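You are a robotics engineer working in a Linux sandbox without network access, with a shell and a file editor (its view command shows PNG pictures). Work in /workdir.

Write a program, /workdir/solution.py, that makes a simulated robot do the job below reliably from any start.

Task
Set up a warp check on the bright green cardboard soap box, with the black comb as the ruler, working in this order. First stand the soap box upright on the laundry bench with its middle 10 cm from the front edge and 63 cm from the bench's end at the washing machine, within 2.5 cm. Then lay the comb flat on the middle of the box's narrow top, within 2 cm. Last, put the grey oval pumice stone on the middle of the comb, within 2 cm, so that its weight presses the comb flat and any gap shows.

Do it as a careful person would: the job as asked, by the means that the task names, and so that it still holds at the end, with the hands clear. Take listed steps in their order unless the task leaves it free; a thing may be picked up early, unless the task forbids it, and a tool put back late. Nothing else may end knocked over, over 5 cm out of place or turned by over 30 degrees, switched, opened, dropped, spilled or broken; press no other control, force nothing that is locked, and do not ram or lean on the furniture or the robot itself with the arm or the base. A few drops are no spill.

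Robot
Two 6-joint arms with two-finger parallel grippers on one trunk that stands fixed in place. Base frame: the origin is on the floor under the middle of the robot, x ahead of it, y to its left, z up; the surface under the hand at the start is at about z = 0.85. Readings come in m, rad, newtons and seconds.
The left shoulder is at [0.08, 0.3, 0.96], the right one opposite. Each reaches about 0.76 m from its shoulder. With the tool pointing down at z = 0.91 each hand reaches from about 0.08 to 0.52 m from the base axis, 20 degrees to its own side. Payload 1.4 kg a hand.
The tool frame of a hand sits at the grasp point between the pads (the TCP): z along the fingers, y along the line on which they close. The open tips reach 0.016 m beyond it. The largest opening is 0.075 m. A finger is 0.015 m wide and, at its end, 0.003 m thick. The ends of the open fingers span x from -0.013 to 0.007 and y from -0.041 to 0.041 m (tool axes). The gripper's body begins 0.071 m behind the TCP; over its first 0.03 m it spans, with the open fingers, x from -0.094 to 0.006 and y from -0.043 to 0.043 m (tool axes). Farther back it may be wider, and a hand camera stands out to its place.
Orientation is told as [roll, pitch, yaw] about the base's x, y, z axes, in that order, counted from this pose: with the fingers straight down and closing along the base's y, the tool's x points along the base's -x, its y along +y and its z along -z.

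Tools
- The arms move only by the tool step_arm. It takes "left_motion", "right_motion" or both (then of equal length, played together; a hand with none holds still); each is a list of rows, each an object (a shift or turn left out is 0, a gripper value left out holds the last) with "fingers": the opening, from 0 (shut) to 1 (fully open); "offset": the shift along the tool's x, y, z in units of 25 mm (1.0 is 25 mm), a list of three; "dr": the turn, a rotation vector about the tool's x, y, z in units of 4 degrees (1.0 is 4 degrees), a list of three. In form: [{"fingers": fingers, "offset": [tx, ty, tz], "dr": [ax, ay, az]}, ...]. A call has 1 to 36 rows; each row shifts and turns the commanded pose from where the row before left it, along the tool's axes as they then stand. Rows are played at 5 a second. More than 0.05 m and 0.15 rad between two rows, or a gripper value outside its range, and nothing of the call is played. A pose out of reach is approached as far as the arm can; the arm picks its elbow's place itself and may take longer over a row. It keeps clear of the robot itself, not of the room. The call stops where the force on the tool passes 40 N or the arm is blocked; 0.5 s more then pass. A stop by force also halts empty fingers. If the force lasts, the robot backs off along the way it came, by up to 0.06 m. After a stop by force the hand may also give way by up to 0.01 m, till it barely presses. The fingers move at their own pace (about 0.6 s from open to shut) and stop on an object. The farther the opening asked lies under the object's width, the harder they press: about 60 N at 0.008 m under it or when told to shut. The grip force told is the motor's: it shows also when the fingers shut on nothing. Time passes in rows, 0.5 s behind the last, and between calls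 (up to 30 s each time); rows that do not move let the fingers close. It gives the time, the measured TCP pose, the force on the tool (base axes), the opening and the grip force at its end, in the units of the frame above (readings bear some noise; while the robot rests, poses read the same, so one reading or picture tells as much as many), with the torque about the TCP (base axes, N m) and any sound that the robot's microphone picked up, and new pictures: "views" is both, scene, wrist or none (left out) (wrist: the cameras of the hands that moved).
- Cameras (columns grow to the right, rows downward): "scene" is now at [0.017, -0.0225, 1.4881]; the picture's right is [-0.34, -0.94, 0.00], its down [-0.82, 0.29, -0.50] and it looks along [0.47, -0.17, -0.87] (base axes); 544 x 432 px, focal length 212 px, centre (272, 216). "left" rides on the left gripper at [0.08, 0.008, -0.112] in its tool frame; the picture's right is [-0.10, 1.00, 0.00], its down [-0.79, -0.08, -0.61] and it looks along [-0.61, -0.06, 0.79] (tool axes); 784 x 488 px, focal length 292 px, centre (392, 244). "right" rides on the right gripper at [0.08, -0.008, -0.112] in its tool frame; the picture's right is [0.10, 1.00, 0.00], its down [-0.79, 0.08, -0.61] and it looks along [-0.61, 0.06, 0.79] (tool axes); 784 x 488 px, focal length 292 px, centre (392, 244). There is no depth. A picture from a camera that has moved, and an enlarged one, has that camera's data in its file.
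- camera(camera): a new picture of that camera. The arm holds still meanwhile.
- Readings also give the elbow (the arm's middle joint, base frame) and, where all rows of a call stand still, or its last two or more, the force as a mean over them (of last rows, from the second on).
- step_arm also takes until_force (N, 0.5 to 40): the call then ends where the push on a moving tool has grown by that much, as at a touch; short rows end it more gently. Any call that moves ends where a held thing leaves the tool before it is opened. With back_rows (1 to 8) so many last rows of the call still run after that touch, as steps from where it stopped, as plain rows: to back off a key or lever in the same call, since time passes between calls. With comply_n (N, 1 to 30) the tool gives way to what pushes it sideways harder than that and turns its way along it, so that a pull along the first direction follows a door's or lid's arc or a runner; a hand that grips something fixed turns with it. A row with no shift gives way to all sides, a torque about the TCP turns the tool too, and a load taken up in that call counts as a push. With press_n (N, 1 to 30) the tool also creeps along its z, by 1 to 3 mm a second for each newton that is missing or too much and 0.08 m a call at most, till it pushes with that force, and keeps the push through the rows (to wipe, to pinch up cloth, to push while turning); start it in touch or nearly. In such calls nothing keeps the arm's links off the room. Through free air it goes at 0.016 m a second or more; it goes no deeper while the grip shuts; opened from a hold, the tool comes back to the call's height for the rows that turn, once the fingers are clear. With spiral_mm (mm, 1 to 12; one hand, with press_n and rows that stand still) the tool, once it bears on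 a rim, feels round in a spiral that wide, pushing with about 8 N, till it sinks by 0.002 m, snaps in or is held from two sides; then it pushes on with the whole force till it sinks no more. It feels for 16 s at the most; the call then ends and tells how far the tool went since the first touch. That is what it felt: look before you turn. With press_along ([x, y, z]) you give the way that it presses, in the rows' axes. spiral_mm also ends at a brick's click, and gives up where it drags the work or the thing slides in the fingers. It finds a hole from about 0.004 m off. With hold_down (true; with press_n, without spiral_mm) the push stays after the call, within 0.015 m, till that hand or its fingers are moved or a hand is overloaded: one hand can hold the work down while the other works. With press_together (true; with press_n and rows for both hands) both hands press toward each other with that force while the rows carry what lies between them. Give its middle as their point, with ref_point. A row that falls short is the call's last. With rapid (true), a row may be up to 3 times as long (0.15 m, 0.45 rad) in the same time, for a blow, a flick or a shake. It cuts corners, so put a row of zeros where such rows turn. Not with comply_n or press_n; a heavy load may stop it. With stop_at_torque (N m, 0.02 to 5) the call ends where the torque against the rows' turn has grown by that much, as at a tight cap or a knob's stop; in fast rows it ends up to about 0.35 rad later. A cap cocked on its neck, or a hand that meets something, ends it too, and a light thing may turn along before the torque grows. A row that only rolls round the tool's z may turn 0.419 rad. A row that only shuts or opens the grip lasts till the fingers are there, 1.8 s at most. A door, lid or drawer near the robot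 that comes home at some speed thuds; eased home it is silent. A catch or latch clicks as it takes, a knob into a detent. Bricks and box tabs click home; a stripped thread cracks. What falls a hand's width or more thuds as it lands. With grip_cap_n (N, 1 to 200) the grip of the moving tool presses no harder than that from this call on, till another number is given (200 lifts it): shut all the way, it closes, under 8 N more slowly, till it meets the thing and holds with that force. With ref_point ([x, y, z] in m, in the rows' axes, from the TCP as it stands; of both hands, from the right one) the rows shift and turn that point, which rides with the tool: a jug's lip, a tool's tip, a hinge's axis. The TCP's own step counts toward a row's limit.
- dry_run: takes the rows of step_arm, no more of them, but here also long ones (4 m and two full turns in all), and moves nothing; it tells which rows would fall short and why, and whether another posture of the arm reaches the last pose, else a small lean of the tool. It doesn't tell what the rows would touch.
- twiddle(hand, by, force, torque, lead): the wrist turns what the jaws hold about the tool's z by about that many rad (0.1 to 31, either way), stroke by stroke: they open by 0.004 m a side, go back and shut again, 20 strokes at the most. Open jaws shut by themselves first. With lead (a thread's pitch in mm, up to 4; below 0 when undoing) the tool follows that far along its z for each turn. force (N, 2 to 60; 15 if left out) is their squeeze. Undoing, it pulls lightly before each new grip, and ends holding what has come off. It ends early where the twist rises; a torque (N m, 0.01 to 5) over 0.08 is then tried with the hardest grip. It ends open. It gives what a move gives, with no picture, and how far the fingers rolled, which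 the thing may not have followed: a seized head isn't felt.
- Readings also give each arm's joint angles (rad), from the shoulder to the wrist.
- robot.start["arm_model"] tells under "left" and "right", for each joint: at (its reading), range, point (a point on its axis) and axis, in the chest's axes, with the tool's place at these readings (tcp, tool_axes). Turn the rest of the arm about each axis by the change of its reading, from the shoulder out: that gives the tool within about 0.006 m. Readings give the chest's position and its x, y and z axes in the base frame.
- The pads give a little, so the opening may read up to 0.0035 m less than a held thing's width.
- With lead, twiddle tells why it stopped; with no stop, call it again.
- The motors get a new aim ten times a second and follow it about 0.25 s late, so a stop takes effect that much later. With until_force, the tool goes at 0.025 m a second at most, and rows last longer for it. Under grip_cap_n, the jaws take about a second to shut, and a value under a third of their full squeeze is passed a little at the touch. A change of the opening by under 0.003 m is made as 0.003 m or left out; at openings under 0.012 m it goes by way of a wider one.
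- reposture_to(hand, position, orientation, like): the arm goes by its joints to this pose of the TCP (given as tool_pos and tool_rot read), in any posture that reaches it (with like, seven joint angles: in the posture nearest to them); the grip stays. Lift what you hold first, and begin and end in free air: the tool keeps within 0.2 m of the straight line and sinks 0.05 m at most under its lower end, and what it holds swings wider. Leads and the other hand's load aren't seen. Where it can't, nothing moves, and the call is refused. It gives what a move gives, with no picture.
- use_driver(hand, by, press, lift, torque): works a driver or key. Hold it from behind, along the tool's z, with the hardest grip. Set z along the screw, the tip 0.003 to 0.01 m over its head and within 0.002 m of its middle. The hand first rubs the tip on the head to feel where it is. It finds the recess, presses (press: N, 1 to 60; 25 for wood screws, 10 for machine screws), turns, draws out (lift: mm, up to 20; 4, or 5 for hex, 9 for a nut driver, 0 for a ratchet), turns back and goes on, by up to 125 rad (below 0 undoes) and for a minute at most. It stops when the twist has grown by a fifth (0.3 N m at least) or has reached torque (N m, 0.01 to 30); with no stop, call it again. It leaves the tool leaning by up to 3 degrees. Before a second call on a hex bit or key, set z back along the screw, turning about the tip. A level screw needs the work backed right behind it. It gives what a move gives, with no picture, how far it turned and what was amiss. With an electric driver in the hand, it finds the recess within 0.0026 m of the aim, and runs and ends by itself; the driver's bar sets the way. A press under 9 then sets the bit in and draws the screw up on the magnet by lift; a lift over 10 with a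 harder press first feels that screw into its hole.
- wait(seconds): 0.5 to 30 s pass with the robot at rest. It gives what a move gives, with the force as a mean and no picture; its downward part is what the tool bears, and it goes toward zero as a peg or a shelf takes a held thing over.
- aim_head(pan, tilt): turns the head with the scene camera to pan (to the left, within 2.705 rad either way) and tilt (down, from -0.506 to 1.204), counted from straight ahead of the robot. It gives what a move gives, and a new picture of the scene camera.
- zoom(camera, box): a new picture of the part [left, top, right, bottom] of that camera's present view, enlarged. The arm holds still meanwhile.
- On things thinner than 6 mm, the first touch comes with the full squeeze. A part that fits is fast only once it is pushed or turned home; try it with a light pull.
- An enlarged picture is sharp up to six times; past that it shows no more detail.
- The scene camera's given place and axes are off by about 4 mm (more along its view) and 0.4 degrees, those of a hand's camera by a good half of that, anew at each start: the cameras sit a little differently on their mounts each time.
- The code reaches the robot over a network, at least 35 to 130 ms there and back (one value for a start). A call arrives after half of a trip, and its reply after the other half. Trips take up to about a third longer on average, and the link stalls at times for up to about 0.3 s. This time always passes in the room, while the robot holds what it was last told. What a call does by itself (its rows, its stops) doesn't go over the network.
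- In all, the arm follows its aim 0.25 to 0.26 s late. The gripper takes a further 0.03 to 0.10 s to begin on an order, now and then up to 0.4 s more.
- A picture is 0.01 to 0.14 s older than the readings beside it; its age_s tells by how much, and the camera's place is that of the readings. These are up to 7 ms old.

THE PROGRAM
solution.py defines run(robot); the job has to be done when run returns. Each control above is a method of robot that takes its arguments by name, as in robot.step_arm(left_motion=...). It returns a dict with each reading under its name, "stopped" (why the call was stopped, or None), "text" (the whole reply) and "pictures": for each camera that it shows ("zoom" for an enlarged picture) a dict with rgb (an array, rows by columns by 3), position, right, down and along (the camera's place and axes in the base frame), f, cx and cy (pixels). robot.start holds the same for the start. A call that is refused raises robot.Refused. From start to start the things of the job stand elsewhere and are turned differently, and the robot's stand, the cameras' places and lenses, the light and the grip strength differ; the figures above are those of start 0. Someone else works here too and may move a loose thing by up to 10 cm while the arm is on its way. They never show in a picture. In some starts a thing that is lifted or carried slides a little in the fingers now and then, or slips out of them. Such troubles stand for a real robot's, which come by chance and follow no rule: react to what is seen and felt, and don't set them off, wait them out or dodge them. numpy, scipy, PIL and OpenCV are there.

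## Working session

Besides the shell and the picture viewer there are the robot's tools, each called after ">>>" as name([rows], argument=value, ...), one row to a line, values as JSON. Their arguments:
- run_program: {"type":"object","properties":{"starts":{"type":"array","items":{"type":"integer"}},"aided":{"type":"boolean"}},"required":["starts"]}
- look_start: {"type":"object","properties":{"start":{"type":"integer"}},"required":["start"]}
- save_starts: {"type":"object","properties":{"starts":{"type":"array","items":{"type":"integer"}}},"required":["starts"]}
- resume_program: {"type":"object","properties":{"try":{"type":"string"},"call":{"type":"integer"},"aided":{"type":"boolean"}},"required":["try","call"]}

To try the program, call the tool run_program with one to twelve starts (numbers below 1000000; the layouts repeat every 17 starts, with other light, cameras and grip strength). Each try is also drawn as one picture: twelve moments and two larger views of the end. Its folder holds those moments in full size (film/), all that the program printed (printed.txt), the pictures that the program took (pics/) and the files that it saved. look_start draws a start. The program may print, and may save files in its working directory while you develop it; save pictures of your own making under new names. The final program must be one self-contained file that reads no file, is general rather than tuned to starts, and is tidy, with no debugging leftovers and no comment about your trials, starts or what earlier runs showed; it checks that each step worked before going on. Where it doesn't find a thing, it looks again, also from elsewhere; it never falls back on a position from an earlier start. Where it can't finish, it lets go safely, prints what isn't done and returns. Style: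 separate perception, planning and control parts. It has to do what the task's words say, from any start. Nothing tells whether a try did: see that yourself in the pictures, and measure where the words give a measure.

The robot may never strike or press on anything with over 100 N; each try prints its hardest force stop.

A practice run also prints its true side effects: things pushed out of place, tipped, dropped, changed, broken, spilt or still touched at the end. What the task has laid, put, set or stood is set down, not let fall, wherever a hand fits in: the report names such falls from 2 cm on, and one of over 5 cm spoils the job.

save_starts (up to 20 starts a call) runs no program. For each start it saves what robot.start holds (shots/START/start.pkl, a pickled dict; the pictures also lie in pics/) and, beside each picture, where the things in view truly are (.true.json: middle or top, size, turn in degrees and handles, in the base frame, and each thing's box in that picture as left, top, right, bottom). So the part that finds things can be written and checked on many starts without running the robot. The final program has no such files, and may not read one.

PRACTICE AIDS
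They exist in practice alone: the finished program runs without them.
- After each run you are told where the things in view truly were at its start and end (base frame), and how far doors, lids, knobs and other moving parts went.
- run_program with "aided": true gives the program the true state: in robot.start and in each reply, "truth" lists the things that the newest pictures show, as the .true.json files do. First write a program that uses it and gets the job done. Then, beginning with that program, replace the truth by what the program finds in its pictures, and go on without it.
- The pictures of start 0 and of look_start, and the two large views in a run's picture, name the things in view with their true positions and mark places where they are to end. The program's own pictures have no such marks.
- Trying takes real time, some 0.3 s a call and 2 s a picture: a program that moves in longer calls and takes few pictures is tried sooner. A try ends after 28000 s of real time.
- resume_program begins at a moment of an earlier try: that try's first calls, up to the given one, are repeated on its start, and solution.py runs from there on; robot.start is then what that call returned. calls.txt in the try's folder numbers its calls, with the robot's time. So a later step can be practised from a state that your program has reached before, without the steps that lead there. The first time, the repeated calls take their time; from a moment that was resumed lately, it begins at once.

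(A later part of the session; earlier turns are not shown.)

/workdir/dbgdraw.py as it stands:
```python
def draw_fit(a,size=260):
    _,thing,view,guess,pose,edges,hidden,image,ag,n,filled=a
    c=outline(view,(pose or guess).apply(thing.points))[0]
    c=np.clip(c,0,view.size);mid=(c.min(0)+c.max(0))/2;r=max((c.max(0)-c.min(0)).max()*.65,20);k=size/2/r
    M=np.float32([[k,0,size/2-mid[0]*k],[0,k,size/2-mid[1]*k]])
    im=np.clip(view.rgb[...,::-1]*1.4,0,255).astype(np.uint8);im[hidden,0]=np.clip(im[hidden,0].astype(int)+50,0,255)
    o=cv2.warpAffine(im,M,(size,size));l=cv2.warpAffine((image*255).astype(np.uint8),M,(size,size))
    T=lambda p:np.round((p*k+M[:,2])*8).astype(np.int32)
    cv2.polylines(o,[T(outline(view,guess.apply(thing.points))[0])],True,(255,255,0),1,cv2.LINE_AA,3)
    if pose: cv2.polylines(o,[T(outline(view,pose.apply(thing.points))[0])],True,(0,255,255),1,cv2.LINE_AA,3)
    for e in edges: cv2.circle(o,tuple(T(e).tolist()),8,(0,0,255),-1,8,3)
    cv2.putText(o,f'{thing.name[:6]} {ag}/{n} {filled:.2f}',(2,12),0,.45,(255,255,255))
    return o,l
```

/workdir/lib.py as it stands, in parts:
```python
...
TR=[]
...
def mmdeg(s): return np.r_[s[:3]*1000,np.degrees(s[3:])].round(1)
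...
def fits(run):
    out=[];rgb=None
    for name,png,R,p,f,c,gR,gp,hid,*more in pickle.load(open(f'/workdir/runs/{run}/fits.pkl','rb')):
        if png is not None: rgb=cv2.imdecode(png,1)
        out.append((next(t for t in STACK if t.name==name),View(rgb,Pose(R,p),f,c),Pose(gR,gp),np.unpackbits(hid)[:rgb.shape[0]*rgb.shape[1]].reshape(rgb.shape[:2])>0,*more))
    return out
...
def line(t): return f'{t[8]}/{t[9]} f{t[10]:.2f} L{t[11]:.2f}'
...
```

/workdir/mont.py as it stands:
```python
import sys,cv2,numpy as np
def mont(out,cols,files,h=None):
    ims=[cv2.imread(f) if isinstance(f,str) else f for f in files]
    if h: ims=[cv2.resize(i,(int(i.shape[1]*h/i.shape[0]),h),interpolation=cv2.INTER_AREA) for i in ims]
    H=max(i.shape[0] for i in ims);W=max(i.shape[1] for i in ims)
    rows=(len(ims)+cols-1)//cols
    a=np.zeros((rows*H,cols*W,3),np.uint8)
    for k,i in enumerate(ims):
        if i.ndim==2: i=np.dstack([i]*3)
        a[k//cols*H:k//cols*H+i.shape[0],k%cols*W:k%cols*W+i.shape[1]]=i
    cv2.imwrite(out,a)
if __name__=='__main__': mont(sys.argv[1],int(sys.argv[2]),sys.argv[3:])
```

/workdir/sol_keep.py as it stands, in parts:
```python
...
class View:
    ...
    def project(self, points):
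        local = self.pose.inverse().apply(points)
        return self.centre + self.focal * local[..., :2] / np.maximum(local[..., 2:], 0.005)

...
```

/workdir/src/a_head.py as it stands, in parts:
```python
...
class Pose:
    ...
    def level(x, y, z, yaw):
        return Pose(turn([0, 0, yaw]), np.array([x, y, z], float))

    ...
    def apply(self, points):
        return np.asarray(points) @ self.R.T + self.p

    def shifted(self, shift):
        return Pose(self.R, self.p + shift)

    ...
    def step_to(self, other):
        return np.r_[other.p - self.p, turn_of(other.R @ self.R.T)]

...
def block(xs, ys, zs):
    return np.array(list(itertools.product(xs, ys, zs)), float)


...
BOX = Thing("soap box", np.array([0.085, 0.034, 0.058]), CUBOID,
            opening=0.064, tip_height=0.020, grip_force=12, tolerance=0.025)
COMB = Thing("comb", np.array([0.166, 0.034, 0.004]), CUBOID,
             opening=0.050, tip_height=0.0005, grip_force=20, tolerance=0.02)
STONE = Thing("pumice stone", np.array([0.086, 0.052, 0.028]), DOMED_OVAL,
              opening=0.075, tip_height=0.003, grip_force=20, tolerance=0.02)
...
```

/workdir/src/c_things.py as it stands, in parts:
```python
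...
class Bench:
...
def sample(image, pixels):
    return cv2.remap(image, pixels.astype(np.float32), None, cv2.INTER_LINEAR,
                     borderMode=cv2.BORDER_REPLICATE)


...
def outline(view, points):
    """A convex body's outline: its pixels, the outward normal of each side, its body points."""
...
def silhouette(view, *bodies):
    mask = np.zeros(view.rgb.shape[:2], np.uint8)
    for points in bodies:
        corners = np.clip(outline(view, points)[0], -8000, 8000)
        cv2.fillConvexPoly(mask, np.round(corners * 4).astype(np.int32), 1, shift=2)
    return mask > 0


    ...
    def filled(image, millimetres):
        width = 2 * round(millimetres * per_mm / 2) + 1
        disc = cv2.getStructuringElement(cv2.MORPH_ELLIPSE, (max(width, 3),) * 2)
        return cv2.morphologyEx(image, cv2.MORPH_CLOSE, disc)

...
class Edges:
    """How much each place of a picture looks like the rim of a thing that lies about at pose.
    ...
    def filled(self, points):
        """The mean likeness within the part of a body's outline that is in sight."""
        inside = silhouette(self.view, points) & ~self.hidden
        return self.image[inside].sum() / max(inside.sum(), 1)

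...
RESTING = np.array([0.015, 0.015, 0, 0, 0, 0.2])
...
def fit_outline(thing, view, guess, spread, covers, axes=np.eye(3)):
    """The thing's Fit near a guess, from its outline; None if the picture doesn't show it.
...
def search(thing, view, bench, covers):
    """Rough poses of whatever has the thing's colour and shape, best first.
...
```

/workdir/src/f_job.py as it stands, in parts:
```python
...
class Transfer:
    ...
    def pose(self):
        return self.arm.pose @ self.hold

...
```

```bash
cd /workdir && cat src/e_control.py src/f_job.py
```

```text
# ======================================================================================
# Control: the head and the arms
# ======================================================================================

ROW_SHIFT, ROW_TURN, MOST_ROWS = 0.025, np.radians(4), 36
MOST_LEAD = 0.018
MOST_DOUBT = 0.015


class Trouble(Exception):
    """A step went wrong; the job takes a new look and goes on from what it sees."""


class Head:
    FRONT = (0.0, 0.92)

    def __init__(self, robot):
        self.robot = robot
        self.offset = IDENTITY
        self.wide = View.of(robot.start["pictures"]["scene"])

    def corrected(self, view):
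        return view.at(view.pose @ self.offset)

    def aim(self, pan, tilt):
        self.wide = View.of(self.robot.aim_head(pan=pan, tilt=tilt)["pictures"]["scene"])

    def zoom(self, points):
        """An enlarged picture that shows these points."""
        pixels = np.clip(self.corrected(self.wide).project(points), 0, self.wide.size)
        half = np.maximum(np.ptp(pixels, axis=0) / 2, self.wide.size / 12)
        middle = np.clip((pixels.min(0) + pixels.max(0)) / 2, half, self.wide.size - half)
        box = [int(value) for value in np.r_[middle - half, middle + half]]
        reply = self.robot.zoom(camera="scene", box=box)
        return self.corrected(View.of(reply["pictures"]["zoom"]))

    def close_up(self, point):
        return self.zoom(point + block((-0.14, 0.14), (-0.14, 0.14), (0,)))


class Arm:
    """One arm. Its poses are true ones: the motors' readings, corrected by its camera."""

    def __init__(self, robot, name):
        self.robot, self.name = robot, name
        self.reach = Reach(robot.start["arm_model"][name], np.array(robot.start["chest position"]))
        self.error = IDENTITY
        self.located_at = None
        self.camera_shifts = []
        self.parked = False
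        self.note(robot.start)
        self.command = self.reading

    def note(self, reply):
        axes = Rotation.from_euler("xyz", reply[f"{self.name}_tool_rot"]).as_matrix() @ TOOL_DOWN
        self.reading = Pose(axes, np.array(reply[f"{self.name}_tool_pos"], float))
        self.width = reply[f"{self.name}_grip_width"]
        self.squeeze = reply[f"{self.name}_finger_force"]
        if self.name in reply["pictures"]:
            view = View.of(reply["pictures"][self.name])
            self.shot = view.at(self.reading.inverse() @ view.pose), self.reading
            shift = camera_shift(self.shot[0], self.width) if self.width > 0.06 else None
            if shift is not None:
                self.camera_shifts.append(shift)
            trace("shift", shift)  # DEBUG

    @property
    def pose(self):
        return self.reading @ self.error

    def margin(self, pose):
        return self.reach.margin(pose @ self.error.inverse())

    def bodies(self):
        """The parts of the hand, which hide things from its camera."""
        return [self.pose.apply(part) for part in hand_parts(self.width)]

    def doubt(self, reading):
        """How far off the pose may be at this reading, going by where it was last located."""
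        if self.located_at is None:
            return MOST_DOUBT
        shift, swing = np.linalg.norm(self.located_at.step_to(reading).reshape(2, 3), axis=1)
        return min(0.0008 + 0.02 * shift + 0.012 * swing, MOST_DOUBT)

    def see(self, bench_map):
        """Corrects the pose by the last picture. Gives that picture at its true place."""
        view, reading = self.shot
        mount = view.pose.shifted(np.median(self.camera_shifts or [np.zeros(3)], axis=0))
        for doubt in sorted({self.doubt(reading), MOST_DOUBT}):
            camera = bench_map.locate(view.at(reading @ self.error @ mount), doubt)
            if camera is not None:
                error = reading.inverse() @ camera @ mount.inverse()
                if np.linalg.norm(error.p) < 0.035 and np.linalg.norm(turn_of(error.R)) < 0.25:
                    self.error, self.located_at = error, reading
                    break
        trace("see", self, camera)  # DEBUG
        return view.at(reading @ self.error @ mount)

    def check_located(self):
        if self.doubt(self.reading) > 0.004:
            raise Trouble(f"the {self.name} hand's camera doesn't recognise the bench")

    def play(self, commands, opening=None, picture=False, **options):
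        """Sends commanded poses, one a row, and raises Trouble if the arm is stopped."""
        rows, last = [], self.command
        for command in commands:
            step = IDENTITY.step_to(last.inverse() @ command)
            rows.append({"offset": (step[:3] / ROW_SHIFT).tolist(),
                         "dr": (step[3:] / ROW_TURN).tolist()})
            last = command
        if opening is not None:
            rows[0]["fingers"] = float(np.clip(opening / MAX_OPENING, 0, 1))
        self.parked = False
        for first in range(0, len(rows), MOST_ROWS):
            part = rows[first:first + MOST_ROWS]
            if picture and first + len(part) == len(rows):
                options["views"] = "wrist"
            try:
                reply = self.robot.step_arm(**{f"{self.name}_motion": part}, **options)
            except self.robot.Refused as refusal:
                raise Trouble(f"the {self.name} arm refused a move: {refusal}") from refusal
            self.note(reply)
            self.command = commands[first + len(part) - 1]
            trace("play", self, len(part), reply)  # DEBUG
            if reply["stopped"] or "out of reach" in reply["text"]:
                self.command = self.reading
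                raise Trouble(f"the {self.name} arm stopped: {reply['stopped'] or 'out of reach'}")

    def follow(self, commands, pace, **options):
        """Goes through commanded poses at up to pace metres a row, easing in and out."""
        corners = [self.command, *commands]
        steps = np.array([a.step_to(b) for a, b in zip(corners, corners[1:])])
        costs = np.maximum(np.linalg.norm(steps[:, :3], axis=1) / pace,
                           np.linalg.norm(steps[:, 3:], axis=1) / min(4 * pace, 0.12))
        marks = np.r_[0, (costs + 1e-6).cumsum()]
        speeds = np.ones(int(marks[-1]) + 3)
        speeds[[0, -1]] = 0.4
        places = np.interp(speeds.cumsum() / speeds.sum() * marks[-1], marks, range(len(marks)))
        legs = np.minimum(places.astype(int), len(steps) - 1)
        rows = [corners[leg].nudged(steps[leg] * (place - leg)) for leg, place in zip(legs, places)]
        self.play(rows + rows[-1:], **options)

    def move(self, *poses, pace=0.02, **options):
        """Goes through poses in free air, as near to each as it reaches well."""
        self.follow([self.reach.eased(pose @ self.error.inverse()) for pose in poses], pace,
                    **options)
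        if np.linalg.norm(self.reading.p - self.command.p) > 0.03:
            self.command = self.reading
            raise Trouble(f"the {self.name} arm didn't get where it was sent")

    def correct(self, target, **options):
        """Adds what is still missing to the command, which takes up the joints' sag.

        The lead of the command is bounded, so that the tool never presses hard.
        """
        lead = self.command.p - self.reading.p
        excess = lead - np.clip(lead, -MOST_LEAD, MOST_LEAD)
        self.follow([self.command.shifted(-excess).nudged(self.pose.step_to(target))], 0.012,
                    **options)

    def is_at(self, target, within):
        gap = self.pose.step_to(target)
        return np.linalg.norm(gap[:3]) < within and np.linalg.norm(gap[3:]) < 0.015

    def settle(self, target, within, tries):
        for _ in range(tries):
            if not self.is_at(target, within):
                self.correct(target)

    def hold_still(self, rows=1, **options):
        self.play([self.command] * rows, **options)

    def travel(self, pose, **options):
        """Rises clear of the things, swings round the shoulder and comes down to the pose."""
        ends = [at_travel_height(self.pose), at_travel_height(pose)]
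        swing = [round_axis(*ends, fraction, self.reach.base) for fraction in np.linspace(0, 1, 9)]
        self.move(*swing, pose, pace=0.035, **options)

    def facing(self, heading, distance):
        """A pose at travel height, that far from the shoulder, with the fingers nearly down."""
        frame = Pose.level(*self.reach.base[:2], 0, heading)
        return frame @ Pose(turn([0, -0.15, 0]) @ TOOL_DOWN, np.array([distance, 0, TRAVEL_Z]))

    def park(self):
        """Goes to the robot's side, out of the head's sight of the bench."""
        if not self.parked:
            self.travel(self.facing(np.sign(self.reach.base[1]) * 1.45, 0.22))
            self.parked = True
            if np.linalg.norm(self.command.p - self.reading.p) > 0.007:
                self.command = self.reading


# ======================================================================================
# The job: keeping track of the things
# ======================================================================================


class Lookout:
    """Keeps the world up to date from the head's camera and the hands'."""

    def __init__(self, head, arms):
        self.head, self.arms = head, arms
        for arm in arms.values():
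            arm.move(arm.pose.shifted(0.08 * UP), picture=True)
        self.clear_hands()
        views = self.calibrate_head()
        self.world = World(self.find_bench(), {}, [])
        self.map = BenchMap(self.world.bench)
        head.aim(*Head.FRONT)
        views += [head.zoom(Grid(0.26, 0.74, y, y + 0.42).corners()) for y in (-0.64, -0.25, 0.14)]
        for view in views:
            self.map.add(view)
        for arm in arms.values():
            arm.see(self.map)

    def clear_hands(self):
        for arm in self.arms.values():
            arm.park()

    def calibrate_head(self):
        middle = Grid(0.3, 0.72, -0.3, 0.12)
        views = []
        for pan, tilt in (Head.FRONT, (0.45, 1.2), (0.1, 0.45), (-0.9, 0.7)):
            self.head.aim(pan, tilt)
            views.append(self.head.zoom(middle.corners()))
        self.head.offset = mount_offset(views, middle)
        trace("head", self.head.offset)  # DEBUG
        return [self.head.corrected(view) for view in views]

    def find_bench(self):
        for pan, tilt, y in ((-0.6, 0.8, -0.15), (-0.3, 0.95, 0.0), (-0.9, 0.7, -0.3)):
            self.head.aim(pan, tilt)
            front = find_front_edge(self.head.zoom(Grid(0.2, 0.55, y - 0.2, y + 0.2).corners()), y)
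            if front is not None:
                view = self.head.zoom(front.apply(block((0, 0.35), (-0.4 - y, -1.05 - y), (0,))))
                bench = find_bench_end(view, front)
                if bench is not None:
                    trace("mark", bench.mark, bench.corner.yaw)  # DEBUG
                    return bench
        raise Trouble("the bench's front edge or its end at the washing machine wasn't found")

    def confirm(self, thing, view, pose, covers=(), spread=RESTING):
        """The thing's Fit if the picture shows it resting near this pose.

        Higher things may hide it, but the box shows through the teeth of the comb.
        """
        higher = [place.apply(other.points) for other, place in self.world.poses.items()
                  if other is not thing and (thing, other) != (BOX, COMB)
                  and other.top(place) > thing.top(pose) + 0.002]
        return fit_outline(thing, view, pose, spread, [*covers, *higher])

    def find_by_head(self, thing, overview, guesses):
        for guess in guesses:
            fit = self.confirm(thing, self.head.close_up(guess.p), guess)
            if fit:
                return fit
        return best_fit(self.confirm(thing, self.head.close_up(guess.p), guess, spread=ROUGH)
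                        for guess in search(thing, overview, self.world.bench, ())[:4])

    def find_by_hand(self, thing, guesses):
        """Looks along the bench from in front, beginning where the thing was last."""
        ys = [guess.p[1] + 0.05 for guess in guesses[:1]] + [-0.15, -0.4, 0.15, 0.4]
        for y in ys:
            arm = self.arms["right" if y < 0 else "left"]
            point = np.array([self.world.bench.mark[0] - 0.07, y]) - arm.reach.base[:2]
            arm.travel(arm.facing(np.arctan2(*point[::-1]), min(np.hypot(*point), 0.4)),
                       opening=MAX_OPENING, picture=True)
            view, covers = arm.see(self.map), arm.bodies()
            arm.park()
            fit = best_fit(self.confirm(thing, view, guess, covers, ROUGH) for guess in
                           guesses + search(thing, view, self.world.bench, covers)[:4])
            if fit:
                return fit
        return None

    def look(self):
        """Finds the things afresh, from the top of the stack down, with the hands clear."""
        self.clear_hands()
        world = self.world
        overview = self.head.zoom(Grid(0.28, 0.8, -0.56, 0.5).corners())
        for thing in STACK[::-1]:
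            guesses = world.likely_poses(thing)
            world.poses.pop(thing, None)
            fit = self.find_by_head(thing, overview, guesses) or self.find_by_hand(thing, guesses)
            if fit:
                world.poses[thing] = fit.pose
        known = [pose.apply(thing.points) for thing, pose in world.poses.items()]
        world.clutter = find_clutter(overview, world.bench, known)
        trace("world", world)  # DEBUG


# ======================================================================================
# The job: moving one thing
# ======================================================================================


class Transfer:
    """Carries out one Move, watching the thing all the way."""

    def __init__(self, lookout, planner, move):
        self.lookout, self.world, self.planner = lookout, lookout.world, planner
        self.move, self.thing, self.arm = move, move.thing, lookout.arms[move.hand]
        # The thing's pose in the tool's axes: as it was taken, and as the camera makes it out.
        self.hold = self.image = None

    def run(self):
        try:
            self.pick()
            self.set_down(self.move.goal)
        except Trouble:
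            self.put_back()
            raise

    @property
    def pose(self):
        return self.arm.pose @ self.hold

    def holding(self):
        return (self.hold is not None and self.arm.squeeze > 2
                and self.arm.width > 0.5 * self.thing.size[1])

    def aim(self):
        """Where the tool has to go to take the thing, by the newest picture."""
        view = self.arm.see(self.lookout.map)
        fit = self.lookout.confirm(self.thing, view, self.world.poses[self.thing], self.arm.bodies())
        if not fit:
            raise Trouble(f"the {self.thing.name} is no longer where it was")
        self.world.poses[self.thing] = fit.pose
        return fit.pose @ self.move.grasp

    def pick(self):
        arm, thing = self.arm, self.thing
        above = thing.size[2] - thing.tip_height + 0.012
        self.world.poses[thing] = self.move.start
        arm.travel(backed_off(self.move.start @ self.move.grasp, above + 0.03),
                   opening=thing.opening, picture=True)
        arm.correct(backed_off(self.aim(), above), picture=True)
        tool = self.aim()
        if not arm.is_at(backed_off(tool, above), 0.003):
            arm.correct(backed_off(tool, above), picture=True)
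            tool = self.aim()
        arm.check_located()
        arm.correct(tool.shifted(0.006 * UP), picture=True)
        self.aim()
        arm.settle(tool, 0.0012, tries=3)
        if np.linalg.norm(arm.pose.p - tool.p) > 0.008:
            raise Trouble(f"the fingers didn't get down round the {thing.name}")
        arm.hold_still(7, opening=0, grip_cap_n=thing.grip_force, picture=True)
        if not -0.006 < arm.width - thing.size[1] < 0.004:
            raise Trouble(f"the fingers didn't close on the {thing.name}")
        view = arm.see(self.lookout.map)
        hold = arm.pose.inverse() @ self.world.poses[thing]
        self.hold = hold.shifted([0, -hold.p[1], 0])
        fit = fit_outline(thing, view, self.pose, RESTING / 4, arm.bodies())
        trace("grasp", arm, tool, self.hold, fit and arm.pose.inverse() @ fit.pose)  # DEBUG
        if fit:
            self.hold = arm.pose.inverse() @ fit.pose
        fit = fit_outline(thing, view, self.pose, JUST_TAKEN, arm.bodies(), arm.pose.R)
        self.image = arm.pose.inverse() @ fit.pose if fit else self.hold
        trace("held", arm, self.hold, fit and self.image)  # DEBUG

    def watch(self):
        """Checks by the newest picture that the thing is still held, and how it has slid."""
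        arm = self.arm
        if not self.holding():
            raise Trouble(f"the {self.thing.name} slipped out of the fingers")
        view = arm.see(self.lookout.map)
        fit = fit_held(self.thing, view, arm.pose @ self.image, arm.bodies())
        trace("held", arm, self.image, fit and arm.pose.inverse() @ fit.pose)  # DEBUG
        if fit:
            image = arm.pose.inverse() @ fit.pose
            self.hold, self.image = image @ self.image.inverse() @ self.hold, image
        return view

    def carry(self, poses):
        self.arm.move(*[pose @ self.hold.inverse() for pose in poses], picture=True)
        return self.watch()

    def check_place(self, goal, view):
        """Makes sure that what is to carry the thing is still there, and nothing else."""
        covers = [*self.arm.bodies(), self.pose.apply(self.thing.points)]
        support = max(self.world.under(self.thing, goal), key=STACK.index, default=None)
        if support:
            if not still_there(support, view, self.world.poses[support], covers):
                self.world.clutter.append((self.world.poses[support], support.size + (0.2, 0.2, 0)))
                raise Trouble(f"the {support.name} has moved")
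        elif not looks_bare(view, goal.apply(self.thing.points) * (1, 1, 0) + BENCH_Z * UP, covers):
            self.world.clutter.append((goal, self.thing.size + (0.1, 0.1, 0)))
            raise Trouble(f"something lies where the {self.thing.name} is to go")

    def set_down(self, goal):
        arm, thing = self.arm, self.thing
        route = carry_route(self.world, thing, self.pose, goal, self.hold.inverse())
        beside = next(k for k, pose in enumerate(route)
                      if np.linalg.norm((pose.p - goal.p)[:2]) < 0.08)
        self.check_place(goal, self.carry(route[:beside + 1]))
        self.carry(route[beside:])
        arm.check_located()
        for height in (0.010, 0.004, 0, 0):
            grasp = self.hold.inverse()
            if self.planner.merit(self.world, arm.name, thing, goal, grasp) == -np.inf:
                raise Trouble(f"the {thing.name} has slid too far in the fingers")
            tool = goal.shifted(height * UP) @ grasp
            if not arm.is_at(tool, 0.002):
                arm.correct(tool, picture=True)
                self.watch()
        trace("release", arm, goal, self.pose)  # DEBUG
        if np.linalg.norm(self.pose.p - goal.p) > 0.009:
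            raise Trouble(f"the {thing.name} didn't get down to its place")
        self.world.poses[thing] = goal
        self.let_go()

    def let_go(self):
        arm, thing = self.arm, self.thing
        self.hold = None
        arm.hold_still(3, opening=max(arm.width, thing.size[1]) + 0.012)
        arm.move(backed_off(arm.pose, thing.size[2] - thing.tip_height + 0.015), pace=0.01)

    def put_back(self):
        """Frees the hand after a trouble: what it still holds goes down on the bench."""
        for _ in range(3):
            if self.holding():
                refuges = self.planner.refuges(self.world, self.move, self.hold.inverse())
                with contextlib.suppress(Trouble):
                    return self.set_down(refuges[0] if refuges else self.move.start)
        if self.holding():
            drop = self.thing.bottom(self.pose) - BENCH_Z
            with contextlib.suppress(Trouble):
                self.arm.correct(self.arm.pose.shifted(-drop * UP), until_force=6)
        return self.let_go()


# ======================================================================================
# The job: the order of the work
# ======================================================================================

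MOST_MOVES = 24
MOST_SETBACKS = 3
STEPS = {BOX: "stand the soap box at its place on the bench",
         COMB: "lay the comb on the box",
         STONE: "put the pumice stone on the comb"}


def next_thing(world):
    """The first thing that isn't well within its tolerance; a loaded one gets more leeway."""
    for thing in STACK:
        if world.miss(thing) > (0.8 if world.load_on(thing) else 0.55) * thing.tolerance:
            return thing
    return None


def plan_move(world, planner, thing):
    if thing not in world.poses:
        raise Trouble(f"the {thing.name} wasn't found")
    move = planner.next_move(world, thing)
    trace("move", move)  # DEBUG
    if move is None:
        raise Trouble(f"no hand can move the {thing.name}")
    return move


def build_stack(lookout, planner):
    """Looks, makes the next move and looks again, till all is in place or nothing helps."""
    setbacks = 0
    for _ in range(MOST_MOVES):
        move = None
        try:
            lookout.look()
            thing = next_thing(lookout.world)
            if thing is None:
                return
            move = plan_move(lookout.world, planner, thing)
            setbacks = 0
            Transfer(lookout, planner, move).run()
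        except Trouble as trouble:
            if move:
                planner.note_failure(move)
            setbacks += 1
            if setbacks > MOST_SETBACKS:
                raise
            print(f"Looking again: {trouble}.")
    lookout.look()


def run(robot):
    arms = {name: Arm(robot, name) for name in HANDS}
    lookout = None
    try:
        lookout = Lookout(Head(robot), arms)
        build_stack(lookout, Planner({name: arm.margin for name, arm in arms.items()}))
    except Trouble as trouble:
        print(f"Stopping: {trouble}.")
    missing = [step for thing, step in STEPS.items()
               if lookout is None or lookout.world.miss(thing) > thing.tolerance]
    print("Not done: " + "; ".join(missing) + "." if missing else "The warp check is set up.")
```

```bash
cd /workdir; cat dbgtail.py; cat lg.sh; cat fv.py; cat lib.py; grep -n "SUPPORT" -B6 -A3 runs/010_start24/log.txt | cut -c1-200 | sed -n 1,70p
```

```text
import pickle, traceback, time
_LOG=open('log.txt','w');_FITS=[];_RAW=[];_STATE={}
np.set_printoptions(suppress=True,linewidth=200)
def _md(s): return ' '.join(f'{x:.1f}' for x in s[:3]*1000)+' / '+' '.join(f'{x:.1f}' for x in np.degrees(s[3:]))
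def _w(*a): print(*a,file=_LOG,flush=True)
def _ps(p): return f'{p.p.round(4).tolist()} y{np.degrees(p.yaw):.1f}'
def trace(k,*a):
    if k=='fit':
        th,view,guess,pose,edges,hidden,image,ag,n,fl,least,spread,axes,reach,good=a;a=a[:10]
        im=draw_fit((k,)+a,200)[0];cv2.putText(im,str(len(_FITS)),(2,195),0,.5,(255,255,255));_FITS.append(im)
        _w(f'   fit#{len(_FITS)-1} {th.name} f{view.focal:.0f}',pose and _md(guess.step_to(pose)),f'{ag}/{n} {fl:.2f} L{least:.2f}','' if good else 'BAD')
        _RAW.append((th.name,cv2.imencode('.png',view.rgb)[1] if not _RAW or _STATE.get('rgb') is not view.rgb else None,view.pose.R,view.pose.p,view.focal,view.centre,guess.R,guess.p,np.packbits(hidden),spread,axes,reach));_STATE['rgb']=view.rgb
    elif k=='play':
        arm,n,r=a;_w(f"  play {arm.name[0]} t{r['t']} n{n} at {arm.pose.p.round(4).tolist()} lag {_md(arm.command.step_to(arm.reading))} F{r[arm.name+'_wrist_force']} w{arm.width} g{r[arm.name+'_finger_force']}",r['stopped'] or '',*[f'{q}={v}' for q,v in r.items() if 'sound' in q or 'heard' in q])
    elif k=='see':
        arm,cam=a;shift=_STATE.pop('shift',None);_w('   see',arm.name[0],'err',_md(arm.reading.step_to(arm.pose)),'shift',None if shift is None else (shift*1000).round(1),_STATE.pop('loc',None),'FAILED' if cam is None else '')
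    elif k=='shift': _STATE['shift']=a[0]
    elif k=='locate': _STATE['loc']=a
    elif k=='head': _w('head',_md(IDENTITY.step_to(a[0])))
    elif k=='world': _w('WORLD',*[f'{t.name[:4]} {_ps(p)} miss {a[0].miss(t)*1000:.1f};' for t,p in a[0].poses.items()],len(a[0].clutter))
    elif k=='move':
        m=a[0];_w('MOVE',m and f'{m.hand} {m.thing.name} tilt {np.degrees(np.arccos(-m.grasp.R[2,2])):.0f} to {_ps(m.goal)} merit {m.merit:.1f}')
    elif k=='grasp': _w(' GRASP off',_md(a[1].step_to(a[0].pose)),'fit',a[3] and _md(a[2].step_to(a[3])))
    elif k=='held': _w(' HELD',a[2] and _md(a[1].step_to(a[2])))
    elif k=='support': _w(' SUPPORT',a[0],round(float(a[1]),2))
    elif k=='release': _w(' RELEASE off',_md(a[1].step_to(a[2])))
    else: _w(k,*a)
_run=run
def run(robot):
    import builtins
    globals()['print']=lambda *a,**k:(builtins.print(*a,**k),'file' in k or builtins.print('PRINT',*a,file=_LOG,flush=True))
    try: _run(robot)
    except Exception: _w(traceback.format_exc());raise
    finally:
        ims=_FITS+[np.zeros((200,200,3),np.uint8)]*(-len(_FITS)%8)
        if ims: cv2.imwrite('fits.png',np.vstack([np.hstack(ims[i:i+8]) for i in range(0,len(ims),8)]))
        pickle.dump(_RAW,open('fits.pkl','wb'));_LOG.flush()
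#!/bin/bash
for r in "$@"; do echo "== $r"; grep -E "WORLD|MOVE|PRINT|HELD|GRASP|SUPPORT|RELEASE|FAILED|BAD|bare|None 0|stopp|Error|search" runs/$r/log.txt | sed -e 's/ miss inf//g' -e 's/-0\.0 /0 /g' -e 's/ 0\.0 / 0 /g'| cut -c1-165 | awk '/HELD/{printf "%s |",$0;next}{print}'; done
from lib import *
F=fits(sys.argv[1]);a=[];b=[]
for k in map(int,sys.argv[2:]):
    r,t=refit(F,k);o,l=draw_fit(t[:11]);cv2.putText(o,str(k),(2,255),0,.5,(255,255,255));a.append(o);b.append(l)
mont('v/a.png',len(a),a+b)
import glob,pickle,json,time,sys
from mont import mont
TR=[]
def trace(*a): TR.append(a)
for f in sorted(glob.glob('/workdir/src/[a-y]_*.py')): exec(compile(open(f).read(),f,'exec'))
np.set_printoptions(suppress=True,linewidth=200)
def mmdeg(s): return np.r_[s[:3]*1000,np.degrees(s[3:])].round(1)
def truth(s):
    T={}
    for c in ['left','right','scene']:
        for t in json.load(open(f'/workdir/shots/{s%17}/pics/000_{c}.true.json'))['things']: T[t['name']]=t
    return T
def probe(p): return {t:r for t,r,c in pickle.load(open(f'/workdir/runs/{p}/log.pkl','rb'))}
exec(open('/workdir/dbgdraw.py').read())
def fits(run):
    out=[];rgb=None
    for name,png,R,p,f,c,gR,gp,hid,*more in pickle.load(open(f'/workdir/runs/{run}/fits.pkl','rb')):
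        if png is not None: rgb=cv2.imdecode(png,1)
        out.append((next(t for t in STACK if t.name==name),View(rgb,Pose(R,p),f,c),Pose(gR,gp),np.unpackbits(hid)[:rgb.shape[0]*rgb.shape[1]].reshape(rgb.shape[:2])>0,*more))
    return out
def crop(view,thing,pose,im,size=260):
    c=np.clip(outline(view,pose.apply(thing.points))[0],0,view.size);mid=(c.min(0)+c.max(0))/2;r=max((c.max(0)-c.min(0)).max()*.75,20);k=size/2/r
    return cv2.warpAffine(im,np.float32([[k,0,size/2-mid[0]*k],[0,k,size/2-mid[1]*k]]),(size,size))

def refit(F,k,guess=None,spread=None):
    global silhouette,grow
    th,v,g,h,sp,axes,cov=F[k];TR.clear()
    sp=sp if spread is None else spread
    if sp[0]==.02: sp=RESTING
    sp=next((q for q in (RESTING,ROUGH) if np.allclose(q,sp)),sp)
    if not isinstance(cov,float): r=fit_outline(th,v,guess or g,sp,cov,axes);return r,TR[-1]
    _s,_g=silhouette,grow;tag=h.copy()
    silhouette=lambda view,*b:(tag if len(b)==0 else _s(view,*b));grow=lambda m,r:(h if m is tag else _g(m,r))
    try: r=fit_outline(th,v,guess or g,sp,(),axes)
    finally: silhouette,grow=_s,_g
    return r,TR[-1]
def line(t): return f'{t[8]}/{t[9]} f{t[10]:.2f} L{t[11]:.2f}'
def pic(run,name):
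    d=json.load(open(f'/workdir/runs/{run}/pics/{name}.json'));d['rgb']=cv2.imread(f'/workdir/runs/{run}/pics/{name}.png')[...,::-1].copy();return View.of(d)
112-   fit#32 comb f292 0.4 0.1 -1.1 / -0.2 0.2 0.0 90/95 0.98 L0.93 
113- HELD 0.1 0.1 1.2 / 0.2 0.2 -0.1
114-  play r t118.5 n9 at [0.4329, -0.1566, 0.9432] lag -0.1 1.2 -7.2 / -0.1 0.7 0.2 F[1.8, 0.2, -2.6] w0.033 g16.6 
115-   see r err 2.1 4.7 3.9 / -2.9 -3.4 3.5 shift None (289, 261) 
116-   fit#33 comb f292 0.5 0.0 -0.9 / -0.0 0.1 0.0 86/95 0.98 L0.81 
117- HELD -0.1 -0.0 1.0 / 0.0 0.1 0.0
118: SUPPORT soap box 0.95
119-  play r t121.1 n7 at [0.3911, -0.0953, 0.9507] lag 1.0 0.1 -3.6 / -0.2 0.4 0.0 F[0.2, 0.9, -0.6] w0.033 g17.7 
120-   see r err 1.6 6.8 3.7 / -2.3 -3.7 3.6 shift None (377, 361) 
121-   fit#34 comb f292 -0.5 -0.0 0.6 / -0.0 0.1 0.0 92/94 0.98 L0.97 
--
161- HELD -0.2 -0.0 0.4 / -0.1 0.2 0.4
162-  play l t161.4 n26 at [0.4096, -0.019, 0.9546] lag -1.3 2.8 -1.1 / -0.1 0.1 -0.1 F[-4.4, 5.1, -2.1] w0.0509 g17.0 
163-   see l err 5.2 12.9 -9.3 / 1.6 3.3 1.2 shift None (243, 211) 
164-   fit#46 pumice stone f292 0.5 -0.1 0.1 / -0.0 -0.0 -0.0 67/80 0.37 L0.78 
165-   fit#47 pumice stone f292 2.1 -0.5 -0.6 / -0.2 -0.6 -0.0 76/80 0.37 L0.94 
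166- HELD -1.6 -0.0 1.5 / 0.0 -0.7 -0.0
167: SUPPORT comb 0.59
168-  play l t167.3 n21 at [0.453, 0.2561, 0.8862] lag -3.1 -0.1 -5.2 / 0.7 1.3 -0.1 F[3.6, -1.2, -1.1] w0.0509 g16.9 
169-   see l err 0.7 2.6 -7.2 / -1.1 3.8 0.9 shift None (247, 235) 
170-   fit#48 pumice stone f292 0.1 -0.0 -0.3 / 0.0 0.1 -0.0 79/80 0.66 L0.98 
--
214-   fit#60 pumice stone f292 0.3 -0.0 -0.3 / 0.2 0.2 -0.3 83/85 0.66 L0.95 
215- HELD -0.1 -0.0 0.4 / -0.1 0.2 0.4
216-  play l t208.3 n25 at [0.4105, -0.0201, 0.9581] lag -1.6 2.7 0.1 / -0.1 0.6 0.1 F[-0.8, 1.6, -1.2] w0.0509 g16.8 
217-   see l err 5.0 13.0 -9.6 / 1.6 3.3 1.2 shift None (236, 212) 
218-   fit#61 pumice stone f292 0.4 -0.1 -0.3 / 0.0 0.2 0.0 80/86 0.41 L0.89 
219- HELD -0.2 -0.0 0.5 / -0.0 0.2 0.0
220: SUPPORT comb 0.59
221-  play l t213.9 n21 at [0.4588, 0.2559, 0.8873] lag -2.9 0.0 -6.1 / 0.5 1.4 0.2 F[2.9, -1.6, -0.3] w0.0509 g17.0 
222-   see l err 1.0 2.6 -7.6 / -1.1 3.8 0.9 shift None (234, 224) 
223-   fit#62 pumice stone f292 0.0 -0.0 0.0 / -0.0 -0.2 0.0 82/85 0.69 L0.94 
--
319-   fit#88 pumice stone f292 0.1 0.0 -0.2 / 0.1 0.1 -0.2 82/82 0.82 L1.00 
320- HELD -0.0 0.0 0.2 / -0.0 0.1 0.2
321-  play r t298.5 n10 at [0.383, -0.0174, 0.9495] lag -0.0 2.2 -7.1 / -0.7 0.4 -0.0 F[4.6, 5.2, 1.0] w0.0506 g15.9 
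322-   see r err -0.7 10.0 2.3 / -1.8 -3.7 4.0 shift None (286, 274) 
323-   fit#89 pumice stone f292 -0.1 0.0 0.1 / 0.0 0.2 -0.0 82/82 0.79 L1.00 
324- HELD 0.1 -0.0 -0.2 / -0.0 0.2 -0.0
325: SUPPORT comb 0.91
326-  play r t301.1 n7 at [0.3954, -0.0931, 0.9516] lag -1.3 1.7 -4.9 / -0.8 1.0 -0.1 F[3.7, 3.8, 1.1] w0.0506 g16.3 
327-   see r err 0.5 8.0 3.2 / -2.3 -3.6 3.9 shift None (357, 339) 
328-   fit#90 pumice stone f292 -0.4 0.0 0.3 / 0.0 0.2 -0.0 82/82 0.85 L1.00 
```

```bash
cd /workdir && grep -E "WORLD|MOVE|PRINT" runs/010_start24/log.txt | cut -c1-220; cat > t25.py <<'E'
from lib import *
F=fits('010_start24')
th,v,g,h,sp,axes,cov=F[46]
import re
w=[l for l in open('runs/010_start24/log.txt') if l.startswith('WORLD')]
for l in w: print(l.strip()[:170])
# the comb pose before that move
L=open('runs/010_start24/log.txt').read().split('\n')
k=max(i for i,l in enumerate(L[:167]) if l.startswith('WORLD'))
m=re.search(r'comb \[(.*?)\] y(\S+)',L[k]);p=eval(m.group(1));pose=Pose.level(*p,np.radians(float(m.group(2))))
covers=[*cov,g.apply(STONE.points)]
e=Edges(COMB,v,pose,covers)
im=v.rgb[...,::-1].copy()
cv2.polylines(im,[outline(v,pose.apply(COMB.points))[0].round().astype(np.int32)],True,(0,0,255))
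im[e.hidden]=im[e.hidden]//2+np.uint8([60,0,0])
print(e.filled(pose.apply(COMB.points)),(silhouette(v,pose.apply(COMB.points))&~e.hidden).sum())
cv2.imwrite('v/a.png',np.vstack([im,cv2.cvtColor(np.uint8(e.image*255),cv2.COLOR_GRAY2BGR)]))
E
python3 t25.py | tail -1
```

```text
WORLD pumi [0.4992, 0.3534, 0.864] y-0.2 miss inf; comb [0.4695, -0.2519, 0.852] y0.2 miss inf; soap [0.408, 0.0367, 0.879] y0.1 miss 131.9; 9
MOVE right soap box tilt 22 to [0.4, -0.095, 0.879] y-0.0 merit 0.0
WORLD pumi [0.4992, 0.3533, 0.864] y0.2 miss inf; comb [0.4696, -0.252, 0.852] y0.0 miss inf; soap [0.3982, -0.0955, 0.879] y-0.0 miss 1.8; 9
MOVE right comb tilt 22 to [0.3982, -0.0955, 0.91] y-0.0 merit 0.0
PRINT Looking again: the comb is no longer where it was.
WORLD pumi [0.4992, 0.3533, 0.864] y0.1 miss inf; comb [0.4618, -0.1876, 0.852] y2.7 miss inf; soap [0.3982, -0.0955, 0.879] y-0.0 miss 1.9; 9
MOVE right comb tilt 22 to [0.3982, -0.0955, 0.91] y-0.0 merit -0.2
WORLD pumi [0.4992, 0.3533, 0.864] y0.4 miss inf; comb [0.3979, -0.0949, 0.91] y-0.3 miss 0.5; soap [0.3984, -0.0947, 0.879] y-0.6 miss 1.6; 9
MOVE left pumice stone tilt 29 to [0.3979, -0.0948, 0.926] y-17.5 merit -0.7
PRINT Looking again: the comb has moved.
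WORLD pumi [0.4694, 0.3252, 0.864] y0.3 miss inf; comb [0.3979, -0.0949, 0.91] y-0.3 miss 0.6; soap [0.3984, -0.0947, 0.879] y-0.6 miss 1.6; 9
MOVE left pumice stone tilt 29 to [0.3979, -0.0948, 0.926] y-17.4 merit -0.9
PRINT Looking again: the comb has moved.
WORLD pumi [0.4729, 0.3258, 0.864] y0.0 miss inf; comb [0.3979, -0.0949, 0.91] y-0.3 miss 0.5; soap [0.3983, -0.0947, 0.879] y-0.5 miss 1.7; 9
MOVE left pumice stone tilt 22 to [0.373, 0.045, 0.864] y-0.0 merit 0.0
WORLD pumi [0.3733, 0.0439, 0.864] y0.4 miss inf; comb [0.3979, -0.0949, 0.91] y-0.3 miss 0.5; soap [0.3984, -0.0947, 0.879] y-0.5 miss 1.6; 9
MOVE right pumice stone tilt 22 to [0.3979, -0.0948, 0.926] y-0.3 merit 0.0
WORLD pumi [0.399, -0.0952, 0.926] y-1.3 miss 1.1; comb [0.3979, -0.0951, 0.91] y-0.2 miss 5.5; soap [0.4027, -0.0979, 0.879] y-3.4 miss 4.0; 9
PRINT The warp check is set up.
0.5833400997186862 18618
```

View /workdir/v/a.png

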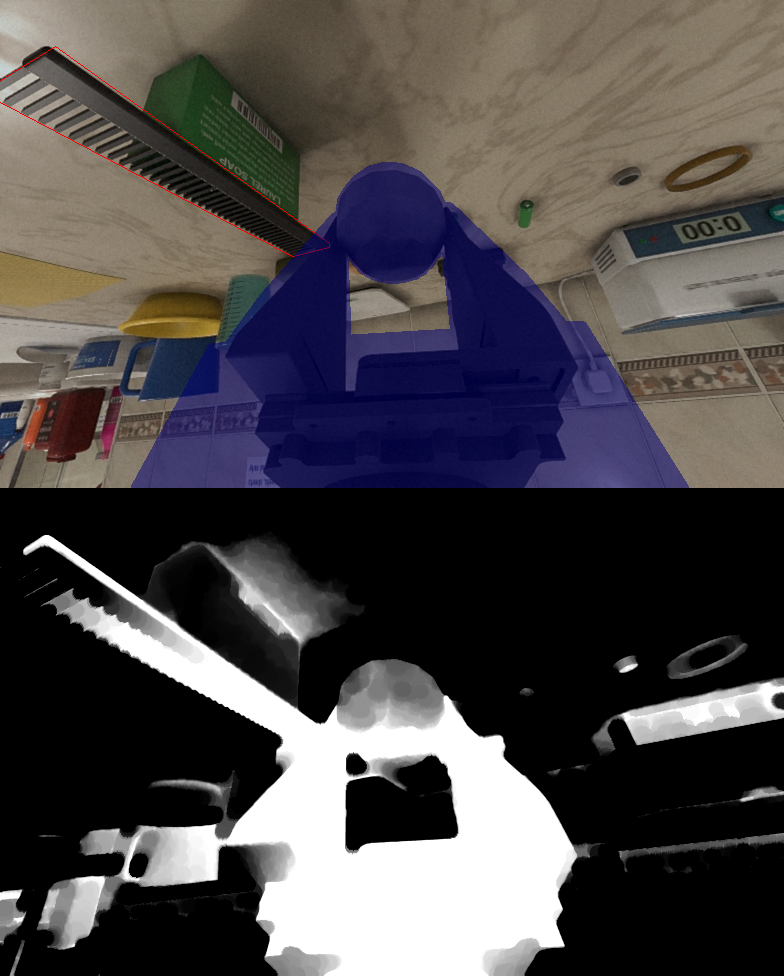

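```bash
cd /workdir && cat > t25.py <<'E'
from lib import *
import re,os
def area_fill(e,thing,pose):
    pts=pose.apply(block(np.linspace(-.45,.45,19),np.linspace(-.4,.4,7),np.linspace(-.4,.4,5))*thing.size)
    px=e.view.project(pts)[None]
    vis=sample(e.blind,px)==0
    return (sample(e.image,px)[vis].mean() if vis.any() else np.nan),vis.mean()
for run in sorted(os.path.basename(r) for r in glob.glob('runs/010*')+glob.glob('runs/009*')):
    L=open(f'runs/{run}/log.txt').read().split('\n');F=fits(run)
    for n,l in enumerate(L):
        if 'SUPPORT' not in l: continue
        sup=COMB if 'comb' in l else BOX
        kf=next(int(re.search(r'fit#(\d+)',q).group(1)) for q in L[n::-1] if 'fit#' in q and (STONE if sup is COMB else COMB).name in q)
        th,v,g,h,sp,axes,cov=F[kf]
        k=max(i for i,q in enumerate(L[:n]) if q.startswith('WORLD'))
        m=re.search(sup.name[:4]+r' \[(.*?)\] y(\S+)',L[k]);pose=Pose.level(*eval(m.group(1)),np.radians(float(m.group(2))))
        covers=[*cov,g.apply(th.points)]
        e=Edges(sup,v,pose,covers)
        out=[]
        for d in ((0,0),(0,.012),(0,-.012),(0,.02),(0,-.02),(.04,0),(-.04,0)):
            q=pose.shifted(np.r_[d,0]);out.append('%.2f'%area_fill(e,sup,q)[0])
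        r=fit_outline(sup,v,pose,RESTING,covers);t=TR[-1]
        print(run[4:],sup.name[:4],'old %.2f'%e.filled(pose.apply(sup.points)),'vis %.2f'%area_fill(e,sup,pose)[1],*out,'|',line(t),mmdeg(pose.step_to(t[4]))[[0,1,5]],bool(r))
E
python3 t25.py
```

```text
start10 soap old 0.91 vis 1.00 0.92 0.92 0.77 0.84 0.59 0.74 0.64 | 120/120 f0.92 L1.00 [0.3 0.3 1.2] True
start10 comb old 0.91 vis 0.97 1.00 0.70 0.71 0.47 0.48 0.93 1.00 | 52/78 f0.92 L0.53 [-3.2  1.1 -0.6] True
start11 soap old 0.91 vis 1.00 0.90 0.92 0.75 0.84 0.57 0.72 0.65 | 120/120 f0.92 L1.00 [0.2 0.1 1.3] True
start11 comb old 0.90 vis 0.92 1.00 0.70 0.66 0.49 0.42 1.00 0.99 | 60/87 f0.91 L0.49 [-0.   0.2  1.5] True
start13 soap old 0.94 vis 1.00 0.97 0.95 0.83 0.86 0.63 0.74 0.84 | 120/120 f0.95 L1.00 [ 0.1 -0.1  1.1] True
start13 comb old 0.93 vis 0.89 1.00 0.72 0.77 0.49 0.56 0.91 1.00 | 40/54 f0.93 L0.73 [-4.4 -0.5  0.5] True
start14 soap old 0.91 vis 1.00 0.92 0.93 0.82 0.85 0.78 0.73 0.73 | 95/95 f0.92 L1.00 [ 0.3 -0.1  1. ] True
start14 comb old 0.92 vis 0.84 1.00 0.69 0.67 0.45 0.43 0.98 1.00 | 42/61 f0.92 L0.41 [ 2.6  0.7 -0.7] False
start15 soap old 0.91 vis 1.00 0.91 0.92 0.77 0.84 0.59 0.73 0.63 | 120/120 f0.92 L1.00 [0.5 0.2 1.2] True
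start15 comb old 0.79 vis 0.73 0.96 0.71 0.63 0.50 0.40 1.00 0.80 | 74/98 f0.81 L0.74 [-0.   1.2  1.9] True
start6 soap old 0.95 vis 1.00 0.97 0.95 0.83 0.86 0.62 0.78 0.71 | 120/120 f0.95 L1.00 [0.2 0.1 1.1] True
start6 comb old 0.80 vis 0.94 0.96 0.73 0.67 0.52 0.44 1.00 0.87 | 80/110 f0.80 L0.72 [0.  0.2 1.2] True
start6 comb old 0.91 vis 0.72 1.00 0.74 0.64 0.52 0.39 1.00 0.87 | 75/97 f0.92 L0.75 [-0.1  0.6  1.3] True
start8 soap old 0.93 vis 1.00 0.95 0.94 0.81 0.86 0.60 0.73 0.77 | 120/120 f0.94 L1.00 [ 0.2 -0.1  1.1] True
start8 comb old 0.89 vis 0.84 1.00 0.71 0.64 0.49 0.40 1.00 0.99 | 61/83 f0.90 L0.64 [-0.   0.5  1.2] True
start9 soap old 0.92 vis 1.00 0.93 0.92 0.78 0.84 0.61 0.83 0.65 | 112/112 f0.93 L1.00 [0.3 0.1 0.9] True
start9 comb old 0.92 vis 0.88 1.00 0.70 0.67 0.50 0.42 1.00 1.00 | 53/84 f0.92 L0.41 [-0.   1.   0.2] False
start16 soap old 0.91 vis 1.00 0.91 0.91 0.75 0.84 0.56 0.75 0.63 | 120/120 f0.92 L1.00 [0.4 0.1 1.3] True
start16 comb old 0.91 vis 0.90 1.00 0.71 0.66 0.50 0.42 1.00 0.99 | 80/106 f0.91 L0.73 [0.  0.4 1.5] True
start17 soap old 0.94 vis 0.75 0.99 0.93 0.89 0.82 0.69 0.82 0.98 | 55/55 f0.95 L1.00 [-1.3 -0.4  0.5] True
start17 comb old 0.90 vis 0.89 1.00 0.70 0.64 0.49 0.41 1.00 0.99 | 76/105 f0.90 L0.69 [-0.2  0.5  1.5] True
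start18 soap old 0.90 vis 1.00 0.90 0.91 0.75 0.85 0.67 0.78 0.65 | 113/113 f0.91 L1.00 [ 0.3 -0.1  1. ] True
start18 comb old 0.91 vis 0.84 1.00 0.70 0.65 0.52 0.41 1.00 1.00 | 49/82 f0.92 L0.34 [0.  1.2 0.4] False
start19 soap old 0.94 vis 1.00 0.96 0.94 0.83 0.86 0.71 0.77 0.79 | 120/120 f0.94 L1.00 [0.2 0.1 0.9] True
start19 comb old 0.92 vis 0.86 1.00 0.72 0.66 0.50 0.41 1.00 0.94 | 72/104 f0.92 L0.57 [-0.2  1.1  0.3] True
start20 soap old 0.94 vis 1.00 0.96 0.95 0.83 0.86 0.66 0.77 0.76 | 120/120 f0.95 L1.00 [0.2 0.1 1. ] True
start20 comb old 0.93 vis 0.90 1.00 0.72 0.67 0.50 0.42 1.00 1.00 | 67/90 f0.93 L0.39 [-0.4  0.3  1. ] False
start21 soap old 0.90 vis 1.00 0.91 0.91 0.75 0.84 0.57 0.77 0.65 | 118/118 f0.91 L1.00 [0.4 0.1 1.3] True
start21 comb old 0.93 vis 0.82 1.00 0.68 0.68 0.44 0.43 0.91 1.00 | 42/52 f0.93 L0.68 [-3.1 -0.3  0.7] True
start22 soap old 0.95 vis 0.99 0.97 0.95 0.84 0.87 0.69 0.73 0.96 | 97/97 f0.95 L1.00 [0.3 0.2 1. ] True
start22 comb old 0.92 vis 0.87 1.00 0.73 0.65 0.51 0.41 1.00 1.00 | 82/105 f0.92 L0.76 [-0.1  0.6  1.3] True
start23 soap old 0.93 vis 1.00 0.95 0.94 0.81 0.85 0.65 0.73 0.72 | 120/120 f0.94 L1.00 [ 0.3 -0.1  1.1] True
start23 comb old 0.93 vis 0.91 1.00 0.71 0.67 0.54 0.42 1.00 1.00 | 57/97 f0.93 L0.34 [-1.1  1.1  0.2] False
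start24 soap old 0.95 vis 0.96 0.97 0.96 0.90 0.87 0.83 0.73 0.97 | 81/81 f0.95 L1.00 [0.1 0.2 1. ] True
start24 comb old 0.58 vis 0.92 0.87 0.62 0.58 0.41 0.36 0.99 0.78 | 56/102 f0.59 L0.46 [-0.9 -1.   0.5] False
start24 comb old 0.59 vis 0.95 0.87 0.62 0.59 0.41 0.37 0.99 0.78 | 59/104 f0.59 L0.47 [-1.  -1.   0.5] False
start24 comb old 0.91 vis 0.88 1.00 0.71 0.65 0.49 0.42 1.00 1.00 | 63/84 f0.91 L0.66 [-0.   0.4  1.2] True
start25 soap old 0.94 vis 1.00 0.96 0.95 0.83 0.86 0.62 0.77 0.72 | 120/120 f0.95 L1.00 [ 0.2 -0.1  1.1] True
start25 comb old 0.93 vis 0.89 1.00 0.72 0.69 0.49 0.43 1.00 1.00 | 63/84 f0.93 L0.66 [ 0.  -0.2  0.5] True
start26 soap old 0.92 vis 1.00 0.93 0.92 0.78 0.84 0.59 0.84 0.65 | 114/114 f0.93 L1.00 [ 0.4 -0.1  1.1] True
start26 comb old 0.92 vis 0.87 1.00 0.72 0.67 0.50 0.42 1.00 0.99 | 65/100 f0.92 L0.52 [-0.6  0.9  0.1] True
start27 soap old 0.92 vis 1.00 0.93 0.92 0.77 0.84 0.59 0.73 0.67 | 120/120 f0.92 L1.00 [0.3 0.2 1.1] True
start27 comb old 0.93 vis 0.94 1.00 0.71 0.69 0.49 0.46 0.99 1.00 | 57/82 f0.92 L0.59 [-2.1 -0.4  0.4] True
```

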